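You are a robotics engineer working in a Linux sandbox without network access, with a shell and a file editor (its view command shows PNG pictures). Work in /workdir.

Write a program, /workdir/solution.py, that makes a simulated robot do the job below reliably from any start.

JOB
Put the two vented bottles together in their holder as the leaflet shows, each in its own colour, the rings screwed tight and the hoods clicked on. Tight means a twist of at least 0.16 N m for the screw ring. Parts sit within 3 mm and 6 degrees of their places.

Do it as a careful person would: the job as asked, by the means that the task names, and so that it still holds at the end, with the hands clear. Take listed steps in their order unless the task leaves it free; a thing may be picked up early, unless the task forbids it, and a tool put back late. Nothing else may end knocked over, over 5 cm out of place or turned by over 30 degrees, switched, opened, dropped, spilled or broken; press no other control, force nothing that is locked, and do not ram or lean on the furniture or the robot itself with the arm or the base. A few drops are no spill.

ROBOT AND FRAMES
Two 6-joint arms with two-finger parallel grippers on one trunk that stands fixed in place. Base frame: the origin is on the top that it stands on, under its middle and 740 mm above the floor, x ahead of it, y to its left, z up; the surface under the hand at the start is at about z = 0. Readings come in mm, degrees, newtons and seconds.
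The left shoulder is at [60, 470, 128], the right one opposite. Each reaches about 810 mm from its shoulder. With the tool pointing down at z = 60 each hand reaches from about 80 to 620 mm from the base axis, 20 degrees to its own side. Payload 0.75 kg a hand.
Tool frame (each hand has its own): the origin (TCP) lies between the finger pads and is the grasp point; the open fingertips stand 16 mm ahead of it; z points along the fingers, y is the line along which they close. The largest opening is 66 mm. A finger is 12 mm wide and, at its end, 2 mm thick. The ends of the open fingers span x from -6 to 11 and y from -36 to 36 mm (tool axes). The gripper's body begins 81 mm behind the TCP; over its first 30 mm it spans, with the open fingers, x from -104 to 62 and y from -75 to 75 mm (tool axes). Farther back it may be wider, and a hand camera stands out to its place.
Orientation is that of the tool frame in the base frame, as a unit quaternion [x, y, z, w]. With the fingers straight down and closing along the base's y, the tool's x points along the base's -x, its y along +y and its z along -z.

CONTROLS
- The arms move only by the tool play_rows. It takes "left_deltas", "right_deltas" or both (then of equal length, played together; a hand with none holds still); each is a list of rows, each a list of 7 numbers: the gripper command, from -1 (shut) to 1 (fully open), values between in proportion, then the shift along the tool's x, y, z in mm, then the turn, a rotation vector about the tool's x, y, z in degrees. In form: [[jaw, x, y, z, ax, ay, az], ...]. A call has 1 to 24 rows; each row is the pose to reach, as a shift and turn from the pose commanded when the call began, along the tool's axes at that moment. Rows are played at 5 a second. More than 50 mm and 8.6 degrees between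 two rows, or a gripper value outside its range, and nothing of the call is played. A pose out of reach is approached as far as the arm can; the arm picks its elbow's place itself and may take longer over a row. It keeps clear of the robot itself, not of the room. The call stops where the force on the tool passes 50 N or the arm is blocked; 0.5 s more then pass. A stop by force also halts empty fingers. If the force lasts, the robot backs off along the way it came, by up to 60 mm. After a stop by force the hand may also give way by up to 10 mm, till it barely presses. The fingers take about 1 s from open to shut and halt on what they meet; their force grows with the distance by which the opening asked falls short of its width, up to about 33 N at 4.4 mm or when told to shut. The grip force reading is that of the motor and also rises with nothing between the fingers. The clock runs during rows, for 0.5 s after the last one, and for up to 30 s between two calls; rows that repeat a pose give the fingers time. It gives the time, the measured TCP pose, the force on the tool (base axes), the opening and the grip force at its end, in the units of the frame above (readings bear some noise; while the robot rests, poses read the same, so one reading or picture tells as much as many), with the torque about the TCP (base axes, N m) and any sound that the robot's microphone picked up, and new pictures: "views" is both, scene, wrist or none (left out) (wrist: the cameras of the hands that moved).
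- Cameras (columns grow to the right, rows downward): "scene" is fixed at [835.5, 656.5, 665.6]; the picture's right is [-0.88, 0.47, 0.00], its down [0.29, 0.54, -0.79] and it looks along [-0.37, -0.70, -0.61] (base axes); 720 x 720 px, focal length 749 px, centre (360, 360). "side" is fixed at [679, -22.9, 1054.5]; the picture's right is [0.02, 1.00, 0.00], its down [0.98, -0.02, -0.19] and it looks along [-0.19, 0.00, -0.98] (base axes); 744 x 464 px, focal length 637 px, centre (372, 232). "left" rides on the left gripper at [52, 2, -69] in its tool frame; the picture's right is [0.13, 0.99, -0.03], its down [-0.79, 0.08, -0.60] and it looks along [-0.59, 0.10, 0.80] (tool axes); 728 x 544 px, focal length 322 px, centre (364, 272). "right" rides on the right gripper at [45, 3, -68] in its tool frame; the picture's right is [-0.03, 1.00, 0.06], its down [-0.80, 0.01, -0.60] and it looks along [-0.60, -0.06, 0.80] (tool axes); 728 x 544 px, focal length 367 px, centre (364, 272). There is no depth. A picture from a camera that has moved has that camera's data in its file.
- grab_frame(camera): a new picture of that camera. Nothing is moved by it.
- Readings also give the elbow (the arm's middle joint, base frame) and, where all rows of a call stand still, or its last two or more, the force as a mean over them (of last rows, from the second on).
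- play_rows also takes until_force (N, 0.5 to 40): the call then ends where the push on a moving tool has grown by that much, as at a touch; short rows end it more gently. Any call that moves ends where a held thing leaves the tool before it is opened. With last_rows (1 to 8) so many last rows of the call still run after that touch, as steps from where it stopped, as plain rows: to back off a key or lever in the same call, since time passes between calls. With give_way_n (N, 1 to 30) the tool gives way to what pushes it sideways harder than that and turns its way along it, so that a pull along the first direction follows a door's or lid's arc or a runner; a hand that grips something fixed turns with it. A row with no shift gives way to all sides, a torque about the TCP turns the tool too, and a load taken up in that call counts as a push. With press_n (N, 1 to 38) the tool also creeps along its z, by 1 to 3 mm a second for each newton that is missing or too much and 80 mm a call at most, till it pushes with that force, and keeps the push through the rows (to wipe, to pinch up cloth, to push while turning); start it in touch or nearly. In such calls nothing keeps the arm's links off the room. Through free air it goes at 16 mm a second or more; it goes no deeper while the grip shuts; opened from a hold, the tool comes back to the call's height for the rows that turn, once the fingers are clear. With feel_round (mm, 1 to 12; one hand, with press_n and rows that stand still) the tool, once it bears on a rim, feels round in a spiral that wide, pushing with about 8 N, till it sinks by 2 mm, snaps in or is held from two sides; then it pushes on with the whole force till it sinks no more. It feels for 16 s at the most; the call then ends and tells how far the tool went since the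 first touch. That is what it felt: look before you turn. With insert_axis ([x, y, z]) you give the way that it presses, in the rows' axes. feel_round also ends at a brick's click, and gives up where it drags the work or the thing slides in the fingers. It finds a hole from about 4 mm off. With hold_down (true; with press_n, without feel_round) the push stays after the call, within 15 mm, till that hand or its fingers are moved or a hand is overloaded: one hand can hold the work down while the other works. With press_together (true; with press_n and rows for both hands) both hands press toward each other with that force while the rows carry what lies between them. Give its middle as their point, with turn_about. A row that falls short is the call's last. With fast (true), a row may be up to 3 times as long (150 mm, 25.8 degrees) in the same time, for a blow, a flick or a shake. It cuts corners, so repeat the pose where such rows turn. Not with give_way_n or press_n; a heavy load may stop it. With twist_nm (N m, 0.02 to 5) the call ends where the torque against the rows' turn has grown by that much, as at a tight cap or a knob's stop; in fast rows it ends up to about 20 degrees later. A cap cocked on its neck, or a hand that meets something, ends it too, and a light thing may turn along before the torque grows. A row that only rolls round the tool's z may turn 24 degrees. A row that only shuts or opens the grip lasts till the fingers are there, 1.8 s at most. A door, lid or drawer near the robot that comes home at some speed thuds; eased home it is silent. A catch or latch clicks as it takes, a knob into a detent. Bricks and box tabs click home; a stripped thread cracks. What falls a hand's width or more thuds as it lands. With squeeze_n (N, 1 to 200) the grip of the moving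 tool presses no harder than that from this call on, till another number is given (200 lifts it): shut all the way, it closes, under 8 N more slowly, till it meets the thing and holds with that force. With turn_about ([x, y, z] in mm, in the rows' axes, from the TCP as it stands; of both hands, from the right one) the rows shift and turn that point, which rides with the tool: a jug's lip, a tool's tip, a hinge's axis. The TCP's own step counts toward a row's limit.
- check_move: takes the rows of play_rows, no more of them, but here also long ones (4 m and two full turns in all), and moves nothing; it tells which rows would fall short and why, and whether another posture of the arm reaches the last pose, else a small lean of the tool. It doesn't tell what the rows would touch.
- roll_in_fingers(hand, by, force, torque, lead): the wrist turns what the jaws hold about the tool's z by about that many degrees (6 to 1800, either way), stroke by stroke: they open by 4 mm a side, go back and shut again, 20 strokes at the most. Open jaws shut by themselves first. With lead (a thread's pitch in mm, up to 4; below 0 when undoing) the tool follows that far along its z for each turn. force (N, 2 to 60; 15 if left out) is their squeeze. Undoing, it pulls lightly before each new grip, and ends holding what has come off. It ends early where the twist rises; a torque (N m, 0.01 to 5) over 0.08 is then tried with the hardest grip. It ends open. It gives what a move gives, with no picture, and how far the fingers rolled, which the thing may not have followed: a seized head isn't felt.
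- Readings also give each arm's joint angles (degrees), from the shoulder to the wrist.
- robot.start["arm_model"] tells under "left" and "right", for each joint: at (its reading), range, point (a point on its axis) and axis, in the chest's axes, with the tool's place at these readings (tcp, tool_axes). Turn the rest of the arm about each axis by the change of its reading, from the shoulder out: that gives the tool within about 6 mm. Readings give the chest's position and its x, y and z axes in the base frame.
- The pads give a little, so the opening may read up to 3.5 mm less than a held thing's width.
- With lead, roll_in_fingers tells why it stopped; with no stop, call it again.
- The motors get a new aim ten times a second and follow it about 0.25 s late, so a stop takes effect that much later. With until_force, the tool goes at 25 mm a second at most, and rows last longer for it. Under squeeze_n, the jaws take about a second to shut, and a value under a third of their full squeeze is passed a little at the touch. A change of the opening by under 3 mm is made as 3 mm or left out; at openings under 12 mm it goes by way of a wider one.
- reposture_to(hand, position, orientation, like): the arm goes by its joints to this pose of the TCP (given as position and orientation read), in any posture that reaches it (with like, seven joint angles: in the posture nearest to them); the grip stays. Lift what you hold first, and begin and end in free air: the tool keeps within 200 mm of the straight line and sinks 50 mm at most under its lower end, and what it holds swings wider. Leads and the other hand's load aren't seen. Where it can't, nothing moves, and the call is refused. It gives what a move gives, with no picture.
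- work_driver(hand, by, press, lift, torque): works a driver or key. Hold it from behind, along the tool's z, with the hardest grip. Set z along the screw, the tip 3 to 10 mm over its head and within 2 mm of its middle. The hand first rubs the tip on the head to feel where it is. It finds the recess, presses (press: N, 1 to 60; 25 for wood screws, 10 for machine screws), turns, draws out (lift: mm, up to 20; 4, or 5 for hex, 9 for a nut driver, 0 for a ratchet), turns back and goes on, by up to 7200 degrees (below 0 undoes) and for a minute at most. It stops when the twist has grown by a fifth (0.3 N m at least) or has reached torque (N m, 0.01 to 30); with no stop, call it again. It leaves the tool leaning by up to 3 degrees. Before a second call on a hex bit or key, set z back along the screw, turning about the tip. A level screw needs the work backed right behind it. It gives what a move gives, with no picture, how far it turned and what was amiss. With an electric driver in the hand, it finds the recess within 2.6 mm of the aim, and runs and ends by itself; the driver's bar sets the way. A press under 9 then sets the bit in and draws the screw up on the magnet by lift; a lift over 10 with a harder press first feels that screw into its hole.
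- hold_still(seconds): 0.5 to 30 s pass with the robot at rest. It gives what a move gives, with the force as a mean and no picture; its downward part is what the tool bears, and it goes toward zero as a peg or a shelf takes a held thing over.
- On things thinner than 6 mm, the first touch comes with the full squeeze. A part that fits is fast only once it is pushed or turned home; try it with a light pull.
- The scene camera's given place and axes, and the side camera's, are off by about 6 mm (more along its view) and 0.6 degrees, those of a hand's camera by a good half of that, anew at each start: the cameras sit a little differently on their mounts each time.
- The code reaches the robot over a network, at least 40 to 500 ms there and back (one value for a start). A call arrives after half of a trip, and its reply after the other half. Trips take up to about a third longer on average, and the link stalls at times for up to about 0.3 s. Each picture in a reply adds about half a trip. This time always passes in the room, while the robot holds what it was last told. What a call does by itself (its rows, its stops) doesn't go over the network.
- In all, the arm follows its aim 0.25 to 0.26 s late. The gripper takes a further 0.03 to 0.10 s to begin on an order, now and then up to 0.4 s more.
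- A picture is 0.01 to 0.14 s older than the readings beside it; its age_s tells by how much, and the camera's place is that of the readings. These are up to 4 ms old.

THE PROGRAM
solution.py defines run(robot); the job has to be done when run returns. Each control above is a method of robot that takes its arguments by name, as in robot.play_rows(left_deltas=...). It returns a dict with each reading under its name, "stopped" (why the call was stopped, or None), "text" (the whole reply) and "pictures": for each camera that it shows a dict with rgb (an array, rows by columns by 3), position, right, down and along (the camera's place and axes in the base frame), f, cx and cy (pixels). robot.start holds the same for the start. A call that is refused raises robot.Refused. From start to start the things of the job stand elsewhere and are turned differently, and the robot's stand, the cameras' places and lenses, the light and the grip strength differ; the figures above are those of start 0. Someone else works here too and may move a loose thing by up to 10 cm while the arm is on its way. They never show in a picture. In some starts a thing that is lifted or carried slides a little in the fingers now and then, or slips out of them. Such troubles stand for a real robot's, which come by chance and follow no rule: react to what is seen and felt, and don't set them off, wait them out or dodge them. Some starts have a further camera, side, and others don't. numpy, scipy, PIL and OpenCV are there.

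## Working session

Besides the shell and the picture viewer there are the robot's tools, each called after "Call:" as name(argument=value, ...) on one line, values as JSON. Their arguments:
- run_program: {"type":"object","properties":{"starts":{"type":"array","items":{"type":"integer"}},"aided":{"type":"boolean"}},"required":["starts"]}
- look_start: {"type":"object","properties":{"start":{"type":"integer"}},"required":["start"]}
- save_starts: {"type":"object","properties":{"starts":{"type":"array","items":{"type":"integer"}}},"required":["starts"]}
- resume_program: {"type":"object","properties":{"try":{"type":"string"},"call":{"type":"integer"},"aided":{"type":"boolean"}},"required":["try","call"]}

Start 0 reads:
t: 0.0
left_position: [298.3, 191.2, 260.9]
left_orientation: [0.001, 1.0, 0.008, -0.007]
left_wrist_force: [0.4, 0.8, -0.4]
left_ft_torque: [0.02, -0.01, -0.02]
left_width: 66.1
left_grasp_force: 0.1
left_joint angles: [49.4, 2.6, 0.0, 80.6, 0.1, 98.1, 49.3]
left_elbow: [108.1, 414.1, 424.9]
right_position: [339.4, -88.7, 208.5]
right_orientation: [-0.004, 1.0, -0.01, -0.009]
right_wrist_force: [0.2, -0.4, -0.2]
right_ft_torque: [0.01, -0.01, -0.01]
right_width: 66.1
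right_grasp_force: 0.1
right_joint angles: [53.7, 24.8, 0.0, 58.9, 0.1, 97.8, 53.2]
right_elbow: [166.1, -324.9, 375.0]
chest position: [0.0, -0.1, 128.0]
chest axes: [[1.0, -0.0003, 0.0], [0.0003, 1.0, 0.0], [0.0, 0.0, 1.0]]
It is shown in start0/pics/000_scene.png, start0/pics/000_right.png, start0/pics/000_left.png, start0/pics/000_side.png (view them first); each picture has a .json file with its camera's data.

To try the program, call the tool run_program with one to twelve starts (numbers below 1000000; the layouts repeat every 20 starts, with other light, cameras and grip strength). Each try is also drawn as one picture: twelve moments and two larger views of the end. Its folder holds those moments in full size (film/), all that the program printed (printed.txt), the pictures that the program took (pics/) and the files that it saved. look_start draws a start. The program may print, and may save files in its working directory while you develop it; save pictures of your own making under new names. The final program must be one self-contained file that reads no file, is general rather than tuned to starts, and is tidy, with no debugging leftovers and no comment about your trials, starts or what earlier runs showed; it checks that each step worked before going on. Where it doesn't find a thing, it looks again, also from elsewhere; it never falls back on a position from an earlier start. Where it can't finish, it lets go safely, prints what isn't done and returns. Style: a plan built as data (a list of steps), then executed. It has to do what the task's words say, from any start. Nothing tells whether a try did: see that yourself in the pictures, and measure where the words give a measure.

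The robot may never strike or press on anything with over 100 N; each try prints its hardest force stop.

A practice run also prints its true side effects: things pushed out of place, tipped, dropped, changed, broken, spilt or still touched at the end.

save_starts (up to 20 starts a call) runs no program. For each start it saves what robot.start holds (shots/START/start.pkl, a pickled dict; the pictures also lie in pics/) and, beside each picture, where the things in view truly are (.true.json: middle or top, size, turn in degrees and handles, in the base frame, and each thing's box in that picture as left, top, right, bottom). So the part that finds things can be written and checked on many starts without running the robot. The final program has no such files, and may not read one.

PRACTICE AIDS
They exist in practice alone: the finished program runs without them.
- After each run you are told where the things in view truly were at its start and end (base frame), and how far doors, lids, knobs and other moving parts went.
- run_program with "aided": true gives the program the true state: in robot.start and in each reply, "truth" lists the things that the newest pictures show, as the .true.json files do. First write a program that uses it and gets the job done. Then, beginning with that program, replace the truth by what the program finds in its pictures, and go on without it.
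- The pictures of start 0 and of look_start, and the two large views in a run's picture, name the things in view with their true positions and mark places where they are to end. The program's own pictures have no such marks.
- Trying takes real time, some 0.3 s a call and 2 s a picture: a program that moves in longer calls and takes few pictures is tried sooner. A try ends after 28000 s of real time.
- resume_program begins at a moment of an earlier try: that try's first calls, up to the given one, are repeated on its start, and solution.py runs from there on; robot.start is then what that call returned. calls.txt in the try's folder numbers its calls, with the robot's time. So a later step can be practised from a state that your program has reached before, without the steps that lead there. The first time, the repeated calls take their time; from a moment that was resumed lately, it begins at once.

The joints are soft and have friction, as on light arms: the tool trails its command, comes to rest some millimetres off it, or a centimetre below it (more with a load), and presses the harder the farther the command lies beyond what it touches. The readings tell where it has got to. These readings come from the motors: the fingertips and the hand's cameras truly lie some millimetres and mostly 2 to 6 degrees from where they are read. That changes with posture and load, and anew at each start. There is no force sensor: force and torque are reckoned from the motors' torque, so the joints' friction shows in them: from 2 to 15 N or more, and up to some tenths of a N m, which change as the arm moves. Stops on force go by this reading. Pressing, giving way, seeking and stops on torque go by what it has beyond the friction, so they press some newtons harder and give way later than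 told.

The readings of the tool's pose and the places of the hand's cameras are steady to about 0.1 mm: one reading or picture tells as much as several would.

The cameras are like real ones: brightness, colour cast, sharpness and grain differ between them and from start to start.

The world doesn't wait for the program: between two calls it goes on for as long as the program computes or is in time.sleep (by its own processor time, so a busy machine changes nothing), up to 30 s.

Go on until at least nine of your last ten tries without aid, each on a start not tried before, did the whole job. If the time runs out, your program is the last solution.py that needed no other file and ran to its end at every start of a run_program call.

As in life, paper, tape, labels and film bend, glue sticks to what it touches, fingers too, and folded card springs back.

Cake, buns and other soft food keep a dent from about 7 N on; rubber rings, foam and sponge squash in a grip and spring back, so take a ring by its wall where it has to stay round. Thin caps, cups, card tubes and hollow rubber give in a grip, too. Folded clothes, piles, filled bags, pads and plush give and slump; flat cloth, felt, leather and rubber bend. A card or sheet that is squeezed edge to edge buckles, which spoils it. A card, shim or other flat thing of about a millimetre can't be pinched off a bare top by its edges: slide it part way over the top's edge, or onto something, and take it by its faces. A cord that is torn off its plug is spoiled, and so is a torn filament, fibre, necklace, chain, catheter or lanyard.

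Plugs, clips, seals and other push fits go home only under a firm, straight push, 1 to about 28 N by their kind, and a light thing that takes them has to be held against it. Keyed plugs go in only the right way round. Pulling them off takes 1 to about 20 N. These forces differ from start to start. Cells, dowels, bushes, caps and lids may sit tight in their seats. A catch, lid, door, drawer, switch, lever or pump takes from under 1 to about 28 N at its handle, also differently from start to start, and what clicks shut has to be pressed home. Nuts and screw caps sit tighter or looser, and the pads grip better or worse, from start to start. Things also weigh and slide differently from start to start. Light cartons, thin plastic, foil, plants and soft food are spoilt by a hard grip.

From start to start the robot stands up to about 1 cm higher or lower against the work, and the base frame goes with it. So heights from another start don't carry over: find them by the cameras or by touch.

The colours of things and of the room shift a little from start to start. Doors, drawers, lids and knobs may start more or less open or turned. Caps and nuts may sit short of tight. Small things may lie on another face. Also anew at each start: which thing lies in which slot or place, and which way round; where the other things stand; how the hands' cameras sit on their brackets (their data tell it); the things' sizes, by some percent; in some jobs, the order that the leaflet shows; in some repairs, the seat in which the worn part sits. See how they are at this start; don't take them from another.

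```bash
cd /workdir; ls -laR . | head -60; nproc; free -g; python3 -c "import numpy, scipy, cv2, PIL; print(numpy.__version__, scipy.__version__, cv2.__version__, PIL.__version__)"; python3 --version
```

```text
.:
total 16
drwxr-xr-x  4 agent agent 4096 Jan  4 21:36 .
drwxr-xr-x 22 root  root  4096 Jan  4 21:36 ..
drwxr-xr-x  2 agent agent 4096 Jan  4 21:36 pics
drwxr-xr-x  3 agent agent 4096 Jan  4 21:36 start0

./pics:
total 8
drwxr-xr-x 2 agent agent 4096 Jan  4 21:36 .
drwxr-xr-x 4 agent agent 4096 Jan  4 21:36 ..

./start0:
total 12
drwxr-xr-x 3 agent agent 4096 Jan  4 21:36 .
drwxr-xr-x 4 agent agent 4096 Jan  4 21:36 ..
drwxr-xr-x 2 agent agent 4096 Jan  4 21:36 pics

./start0/pics:
total 2468
drwxr-xr-x 2 agent agent   4096 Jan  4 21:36 .
drwxr-xr-x 3 agent agent   4096 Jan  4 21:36 ..
-rw-r--r-- 1 agent agent    192 Jan  1  1970 000_left.json
-rw-r--r-- 1 agent agent 611448 Jan  1  1970 000_left.png
-rw-r--r-- 1 agent agent    196 Jan  1  1970 000_right.json
-rw-r--r-- 1 agent agent 611797 Jan  1  1970 000_right.png
-rw-r--r-- 1 agent agent    194 Jan  1  1970 000_scene.json
-rw-r--r-- 1 agent agent 731861 Jan  1  1970 000_scene.png
-rw-r--r-- 1 agent agent    194 Jan  1  1970 000_side.json
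-rw-r--r-- 1 agent agent 538272 Jan  1  1970 000_side.png
2
               total        used        free      shared  buff/cache   available
Mem:               3           0           3           0           0           3
Swap:              0           0           0
2.3.5 1.16.1 4.12.0 12.3.0
Python 3.13.15
```

View /workdir/start0/pics/000_scene.png

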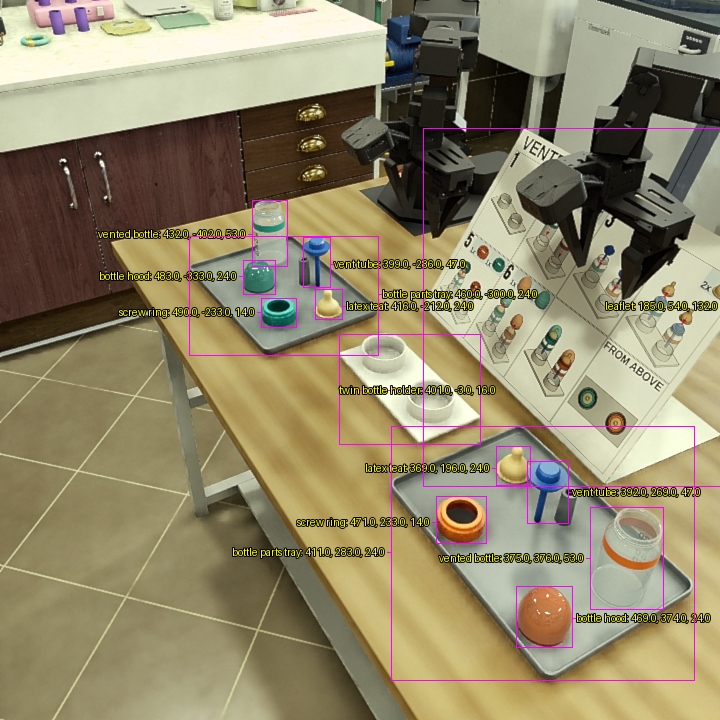

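View /workdir/start0/pics/000_right.png

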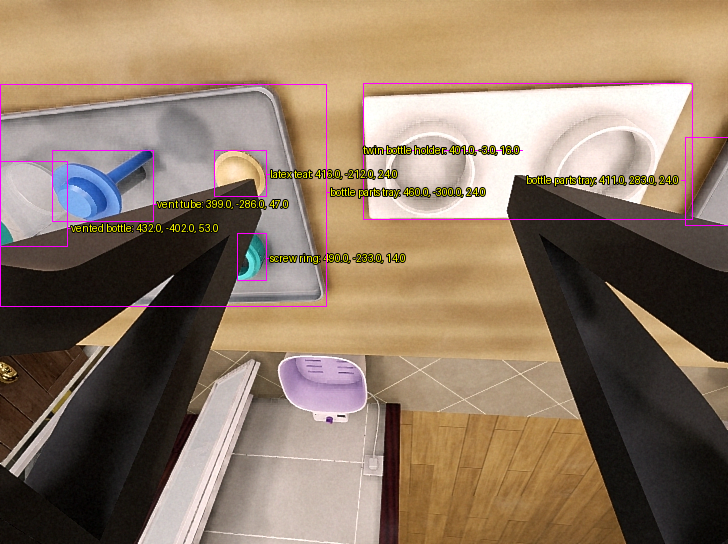

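View /workdir/start0/pics/000_left.png

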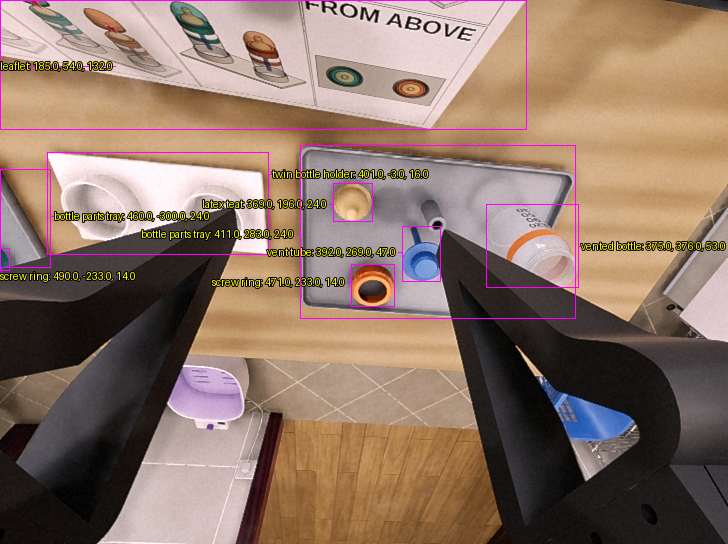

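View /workdir/start0/pics/000_side.png

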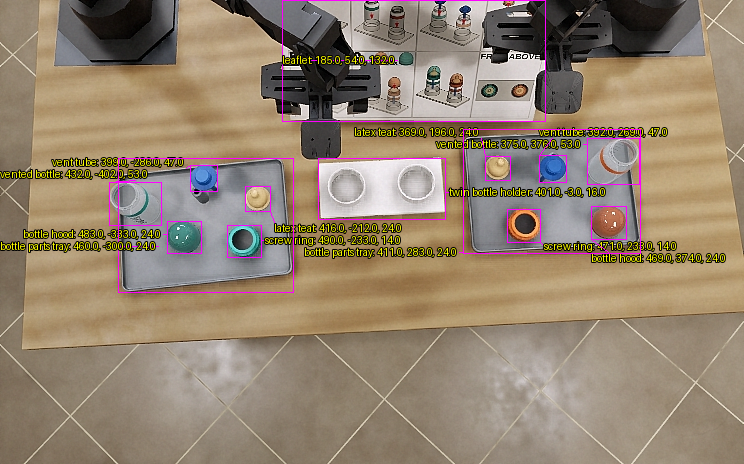

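Call:
save_starts(starts=[0,1,2,3,4,5,6,7,8,9,10,11,12,13,14,15,16,17,18,19])

```text
shots/0: start.pkl, pics/000_scene.true.json, pics/000_right.true.json, pics/000_left.true.json, pics/000_side.true.json
shots/1: start.pkl, pics/000_scene.true.json, pics/000_right.true.json, pics/000_left.true.json, pics/000_side.true.json
shots/2: start.pkl, pics/000_scene.true.json, pics/000_right.true.json, pics/000_left.true.json, pics/000_side.true.json
shots/3: start.pkl, pics/000_scene.true.json, pics/000_right.true.json, pics/000_left.true.json, pics/000_side.true.json
shots/4: start.pkl, pics/000_scene.true.json, pics/000_right.true.json, pics/000_left.true.json, pics/000_side.true.json
shots/5: start.pkl, pics/000_scene.true.json, pics/000_right.true.json, pics/000_left.true.json, pics/000_side.true.json
shots/6: start.pkl, pics/000_scene.true.json, pics/000_right.true.json, pics/000_left.true.json, pics/000_side.true.json
shots/7: start.pkl, pics/000_scene.true.json, pics/000_right.true.json, pics/000_left.true.json, pics/000_side.true.json
shots/8: start.pkl, pics/000_scene.true.json, pics/000_right.true.json, pics/000_left.true.json, pics/000_side.true.json
shots/9: start.pkl, pics/000_scene.true.json, pics/000_right.true.json, pics/000_left.true.json, pics/000_side.true.json
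shots/10: start.pkl, pics/000_scene.true.json, pics/000_right.true.json, pics/000_left.true.json, pics/000_side.true.json
shots/11: start.pkl, pics/000_scene.true.json, pics/000_right.true.json, pics/000_left.true.json, pics/000_side.true.json
shots/12: start.pkl, pics/000_scene.true.json, pics/000_right.true.json, pics/000_left.true.json, pics/000_side.true.json
shots/13: start.pkl, pics/000_scene.true.json, pics/000_right.true.json, pics/000_left.true.json, pics/000_side.true.json
shots/14: start.pkl, pics/000_scene.true.json, pics/000_right.true.json, pics/000_left.true.json, pics/000_side.true.json
shots/15: start.pkl, pics/000_scene.true.json, pics/000_right.true.json, pics/000_left.true.json, pics/000_side.true.json
shots/16: start.pkl, pics/000_scene.true.json, pics/000_right.true.json, pics/000_left.true.json, pics/000_side.true.json
shots/17: start.pkl, pics/000_scene.true.json, pics/000_right.true.json, pics/000_left.true.json, pics/000_side.true.json
shots/18: start.pkl, pics/000_scene.true.json, pics/000_right.true.json, pics/000_left.true.json, pics/000_side.true.json
shots/19: start.pkl, pics/000_scene.true.json, pics/000_right.true.json, pics/000_left.true.json, pics/000_side.true.json
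```

```bash
cd /workdir; cat start0/pics/*.json
```

```text
{"position": [246.8, 192.7, 331.0], "right": [-0.1223, 0.9914, 0.048], "down": [0.8024, 0.0702, 0.5927], "along": [0.5843, 0.111, -0.804], "f": 322.1, "cx": 364.0, "cy": 272.0, "age_s": 0.052}{"position": [295.0, -82.9, 277.6], "right": [0.0248, 0.9969, -0.0739], "down": [0.8113, 0.0231, 0.5841], "along": [0.5841, -0.0744, -0.8082], "f": 367.2, "cx": 364.0, "cy": 272.0, "age_s": 0.046}{"position": [835.5, 656.5, 665.6], "right": [-0.8811, 0.473, 0.0], "down": [0.2905, 0.5411, -0.7892], "along": [-0.3733, -0.6953, -0.6141], "f": 748.6, "cx": 360.0, "cy": 360.0, "age_s": 0.024}{"position": [679.0, -22.9, 1054.5], "right": [0.019, 0.9998, 0.0], "down": [0.9822, -0.0187, -0.1867], "along": [-0.1867, 0.0035, -0.9824], "f": 637.4, "cx": 372.0, "cy": 232.0, "age_s": 0.047}
```

```bash
cd /workdir; ls shots/0 shots/0/pics; cat shots/0/pics/000_scene.true.json; echo; python3 -c "
import pickle
d=pickle.load(open('shots/0/start.pkl','rb'))
for k,v in d.items():
    if k=='pictures':
        for c,p in v.items(): print(c,{a:(b if a!='rgb' else b.shape) for a,b in p.items()})
    else: print(k,':',v)
"
```

```text
shots/0:
pics
start.pkl

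shots/0/pics:
000_left.json
000_left.png
000_left.true.json
000_right.json
000_right.png
000_right.true.json
000_scene.json
000_scene.png
000_scene.true.json
000_side.json
000_side.png
000_side.true.json
{"time_s": 0.0, "things": [{"name": "twin bottle holder", "centre": [401.0, -3.0, 16.0], "size": [210.0, 96.0, 32.0], "yaw": 92.0, "tilt": 0, "foot_top_z": [0.0, 32.0], "box": [339, 334, 480, 444]}, {"name": "vented bottle", "centre": [432.0, -402.0, 53.0], "size": [54.0, 54.0, 99.0], "yaw": 85.0, "tilt": 0, "foot_top_z": [4.0, 103.0], "box": [252, 200, 287, 266]}, {"name": "vent tube", "centre": [399.0, -286.0, 47.0], "size": [42.0, 42.0, 86.0], "yaw": -90.0, "tilt": 0, "foot_top_z": [4.0, 89.0], "box": [303, 237, 330, 287]}, {"name": "latex teat", "centre": [416.0, -212.0, 24.0], "size": [42.0, 42.0, 40.0], "yaw": -33.0, "tilt": 0, "foot_top_z": [4.0, 44.0], "box": [315, 289, 342, 319]}, {"name": "vented bottle", "centre": [375.0, 376.0, 53.0], "size": [54.0, 54.0, 99.0], "yaw": -94.0, "tilt": 0, "foot_top_z": [4.0, 103.0], "box": [590, 507, 663, 609]}, {"name": "vent tube", "centre": [392.0, 269.0, 47.0], "size": [42.0, 42.0, 86.0], "yaw": 108.0, "tilt": 0, "foot_top_z": [4.0, 89.0], "box": [527, 461, 568, 523]}, {"name": "latex teat", "centre": [369.0, 196.0, 24.0], "size": [42.0, 42.0, 40.0], "yaw": 92.0, "tilt": 0, "foot_top_z": [4.0, 44.0], "box": [496, 446, 530, 485]}, {"name": "screw ring", "centre": [490.0, -233.0, 14.0], "size": [53.0, 53.0, 21.0], "yaw": -124.0, "tilt": 0, "foot_top_z": [4.0, 25.0], "box": [261, 298, 296, 327]}, {"name": "bottle hood", "centre": [483.0, -333.0, 24.0], "size": [51.0, 51.0, 40.0], "yaw": 113.0, "tilt": 0, "foot_top_z": [4.0, 44.0], "box": [243, 260, 275, 294]}, {"name": "screw ring", "centre": [471.0, 233.0, 14.0], "size": [53.0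, 53.0, 21.0], "yaw": -98.0, "tilt": 0, "foot_top_z": [4.0, 25.0], "box": [436, 496, 486, 543]}, {"name": "bottle hood", "centre": [469.0, 374.0, 24.0], "size": [51.0, 51.0, 40.0], "yaw": 67.0, "tilt": 0, "foot_top_z": [4.0, 44.0], "box": [516, 586, 572, 647]}, {"name": "leaflet", "centre": [185.0, 54.0, 132.0], "size": [420.0, 193.0, 265.0], "yaw": 89.0, "tilt": 0, "foot_top_z": [0.0, 265.0], "box": [423, 128, 720, 486]}, {"name": "bottle parts tray", "centre": [411.0, 283.0, 24.0], "size": [280.0, 200.0, 49.0], "yaw": 92.0, "tilt": 0, "foot_top_z": [0.0, 49.0], "box": [391, 426, 694, 680]}, {"name": "bottle parts tray", "centre": [460.0, -300.0, 24.0], "size": [280.0, 200.0, 49.0], "yaw": 95.0, "tilt": 0, "foot_top_z": [0.0, 49.0], "box": [189, 236, 378, 355]}]}
stopped : None
text : t: 0.0
left_position: [298.3, 191.2, 260.9]
left_orientation: [0.001, 1.0, 0.008, -0.007]
left_wrist_force: [0.4, 0.8, -0.4]
left_ft_torque: [0.02, -0.01, -0.02]
left_width: 66.1
left_grasp_force: 0.1
left_joint angles: [49.4, 2.6, 0.0, 80.6, 0.1, 98.1, 49.3]
left_elbow: [108.1, 414.1, 424.9]
right_position: [339.4, -88.7, 208.5]
right_orientation: [-0.004, 1.0, -0.01, -0.009]
right_wrist_force: [0.2, -0.4, -0.2]
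right_ft_torque: [0.01, -0.01, -0.01]
right_width: 66.1
right_grasp_force: 0.1
right_joint angles: [53.7, 24.8, 0.0, 58.9, 0.1, 97.8, 53.2]
right_elbow: [166.1, -324.9, 375.0]
chest position: [0.0, -0.1, 128.0]
chest axes: [[1.0, -0.0003, 0.0], [0.0003, 1.0, 0.0], [0.0, 0.0, 1.0]]
t : 0.0
left_position : [298.3, 191.2, 260.9]
left_orientation : [0.001, 1.0, 0.008, -0.007]
left_wrist_force : [0.4, 0.8, -0.4]
left_ft_torque : [0.02, -0.01, -0.02]
left_width : 66.1
left_grasp_force : 0.1
left_joint angles : [49.4, 2.6, 0.0, 80.6, 0.1, 98.1, 49.3]
left_elbow : [108.1, 414.1, 424.9]
right_position : [339.4, -88.7, 208.5]
right_orientation : [-0.004, 1.0, -0.01, -0.009]
right_wrist_force : [0.2, -0.4, -0.2]
right_ft_torque : [0.01, -0.01, -0.01]
right_width : 66.1
right_grasp_force : 0.1
right_joint angles : [53.7, 24.8, 0.0, 58.9, 0.1, 97.8, 53.2]
right_elbow : [166.1, -324.9, 375.0]
chest position : [0.0, -0.1, 128.0]
chest axes : [[1.0, -0.0003, 0.0], [0.0003, 1.0, 0.0], [0.0, 0.0, 1.0]]
scene {'position': array([835.5, 656.5, 665.6]), 'right': array([-0.8811,  0.473 ,  0.    ]), 'down': array([ 0.2905,  0.5411, -0.7892]), 'along': array([-0.3733, -0.6953, -0.6141]), 'f': 748.6, 'cx': 360.0, 'cy': 360.0, 'age_s': 0.024, 'rgb': (720, 720, 3)}
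right {'position': array([295. , -82.9, 277.6]), 'right': array([ 0.0248,  0.9969, -0.0739]), 'down': array([0.8113, 0.0231, 0.5841]), 'along': array([ 0.5841, -0.0744, -0.8082]), 'f': 367.2, 'cx': 364.0, 'cy': 272.0, 'age_s': 0.046, 'rgb': (544, 728, 3)}
left {'position': array([246.8, 192.7, 331. ]), 'right': array([-0.1223,  0.9914,  0.048 ]), 'down': array([0.8024, 0.0702, 0.5927]), 'along': array([ 0.5843,  0.111 , -0.804 ]), 'f': 322.1, 'cx': 364.0, 'cy': 272.0, 'age_s': 0.052, 'rgb': (544, 728, 3)}
side {'position': array([ 679. ,  -22.9, 1054.5]), 'right': array([0.019 , 0.9998, 0.    ]), 'down': array([ 0.9822, -0.0187, -0.1867]), 'along': array([-0.1867,  0.0035, -0.9824]), 'f': 637.4, 'cx': 372.0, 'cy': 232.0, 'age_s': 0.047, 'rgb': (464, 744, 3)}
arm_model : {'left': {'at': [49.45, 2.59, 0.0, 80.62, 0.09, 98.07, 49.29], 'range': [[-175.0, 175.0], [-104.0, 70.0], [0.0, 0.0], [2.0, 178.0], [-175.0, 175.0], [-105.0, 126.0], [-175.0, 175.0]], 'point': [[60.0, 470.0, -48.0], [60.0, 470.0, 0.0], [60.0, 470.0, 0.0], [107.5, 414.5, 297.0], [236.6, 263.6, 320.7], [301.1, 188.2, 332.5], [299.5, 189.8, 227.8]], 'axis': [[0.0, 0.0, -1.0], [0.7598, 0.6501, 0.0], [0.0, 0.0, 0.0], [0.7598, 0.6501, 0.0], [-0.6456, 0.7545, -0.1183], [0.7599, 0.65, -0.0015], [0.0156, -0.0159, 0.9998]], 'slides': [False, False, False, False, False, False, False], 'tcp': [298.1, 191.3, 132.8], 'tool_axes': [[-0.9999, 0.0021, 0.0148], [0.0024, 0.9999, 0.0158], [-0.0148, 0.0159, -0.9998]]}, 'right': {'at': [53.72, 24.8, 0.0, 58.89, 0.14, 97.82, 53.17], 'range': [[-175.0, 175.0], [-104.0, 70.0], [0.0, 0.0], [2.0, 178.0], [-175.0, 175.0], [-105.0, 126.0], [-175.0, 175.0]], 'point': [[60.0, -470.0, -48.0], [60.0, -470.0, 0.0], [60.0, -470.0, 0.0], [166.5, -325.0, 247.4], [284.1, -164.7, 269.4], [342.9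, -84.6, 280.3], [341.1, -86.7, 175.6]], 'axis': [[0.0, 0.0, 1.0], [-0.8061, 0.5917, 0.0], [0.0, 0.0, 0.0], [-0.8061, 0.5917, 0.0], [0.5881, 0.8013, 0.1098], [-0.8063, 0.5915, 0.0024], [-0.0176, -0.0198, -0.9996]], 'slides': [False, False, False, False, False, False, False], 'tcp': [339.5, -88.6, 80.7], 'tool_axes': [[-0.9998, -0.009, 0.017], [-0.0093, 0.9998, -0.0197], [-0.0168, -0.0198, -0.9997]]}}
```

```bash
cd /workdir; mkdir -p v; python3 -c "
import pickle,cv2,numpy as np
for cam,sc in (('scene',0.66),('side',0.66)):
  for part in (0,1):
    ims=[]
    for s in range(part*10,part*10+10):
        d=pickle.load(open(f'shots/{s}/start.pkl','rb'))
        if cam not in d['pictures']: print('no',cam,s); continue
        im=cv2.resize(d['pictures'][cam]['rgb'][:,:,::-1],None,fx=sc,fy=sc,interpolation=cv2.INTER_AREA)
        cv2.putText(im,str(s),(5,25),0,1,(0,0,255),2)
        ims.append(im)
    print([i.shape for i in ims])
    h=max(i.shape[0] for i in ims);w=max(i.shape[1] for i in ims)
    out=np.zeros((h*3,w*4,3),np.uint8)
    for i,im in enumerate(ims): out[(i//4)*h:(i//4)*h+im.shape[0],(i%4)*w:(i%4)*w+im.shape[1]]=im
    cv2.imwrite(f'v/{cam}{part}.png',out)
"
```

```text
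[(475, 475, 3), (475, 475, 3), (475, 475, 3), (475, 475, 3), (475, 475, 3), (475, 475, 3), (475, 475, 3), (475, 475, 3), (475, 475, 3), (475, 475, 3)]
[(475, 475, 3), (475, 475, 3), (475, 475, 3), (475, 475, 3), (475, 475, 3), (475, 475, 3), (475, 475, 3), (475, 475, 3), (475, 475, 3), (475, 475, 3)]
[(306, 491, 3), (306, 491, 3), (306, 491, 3), (306, 491, 3), (306, 491, 3), (306, 491, 3), (306, 491, 3), (306, 491, 3), (306, 491, 3), (306, 491, 3)]
[(306, 491, 3), (306, 491, 3), (306, 491, 3), (306, 491, 3), (306, 491, 3), (306, 491, 3), (306, 491, 3), (306, 491, 3), (306, 491, 3), (306, 491, 3)]
```

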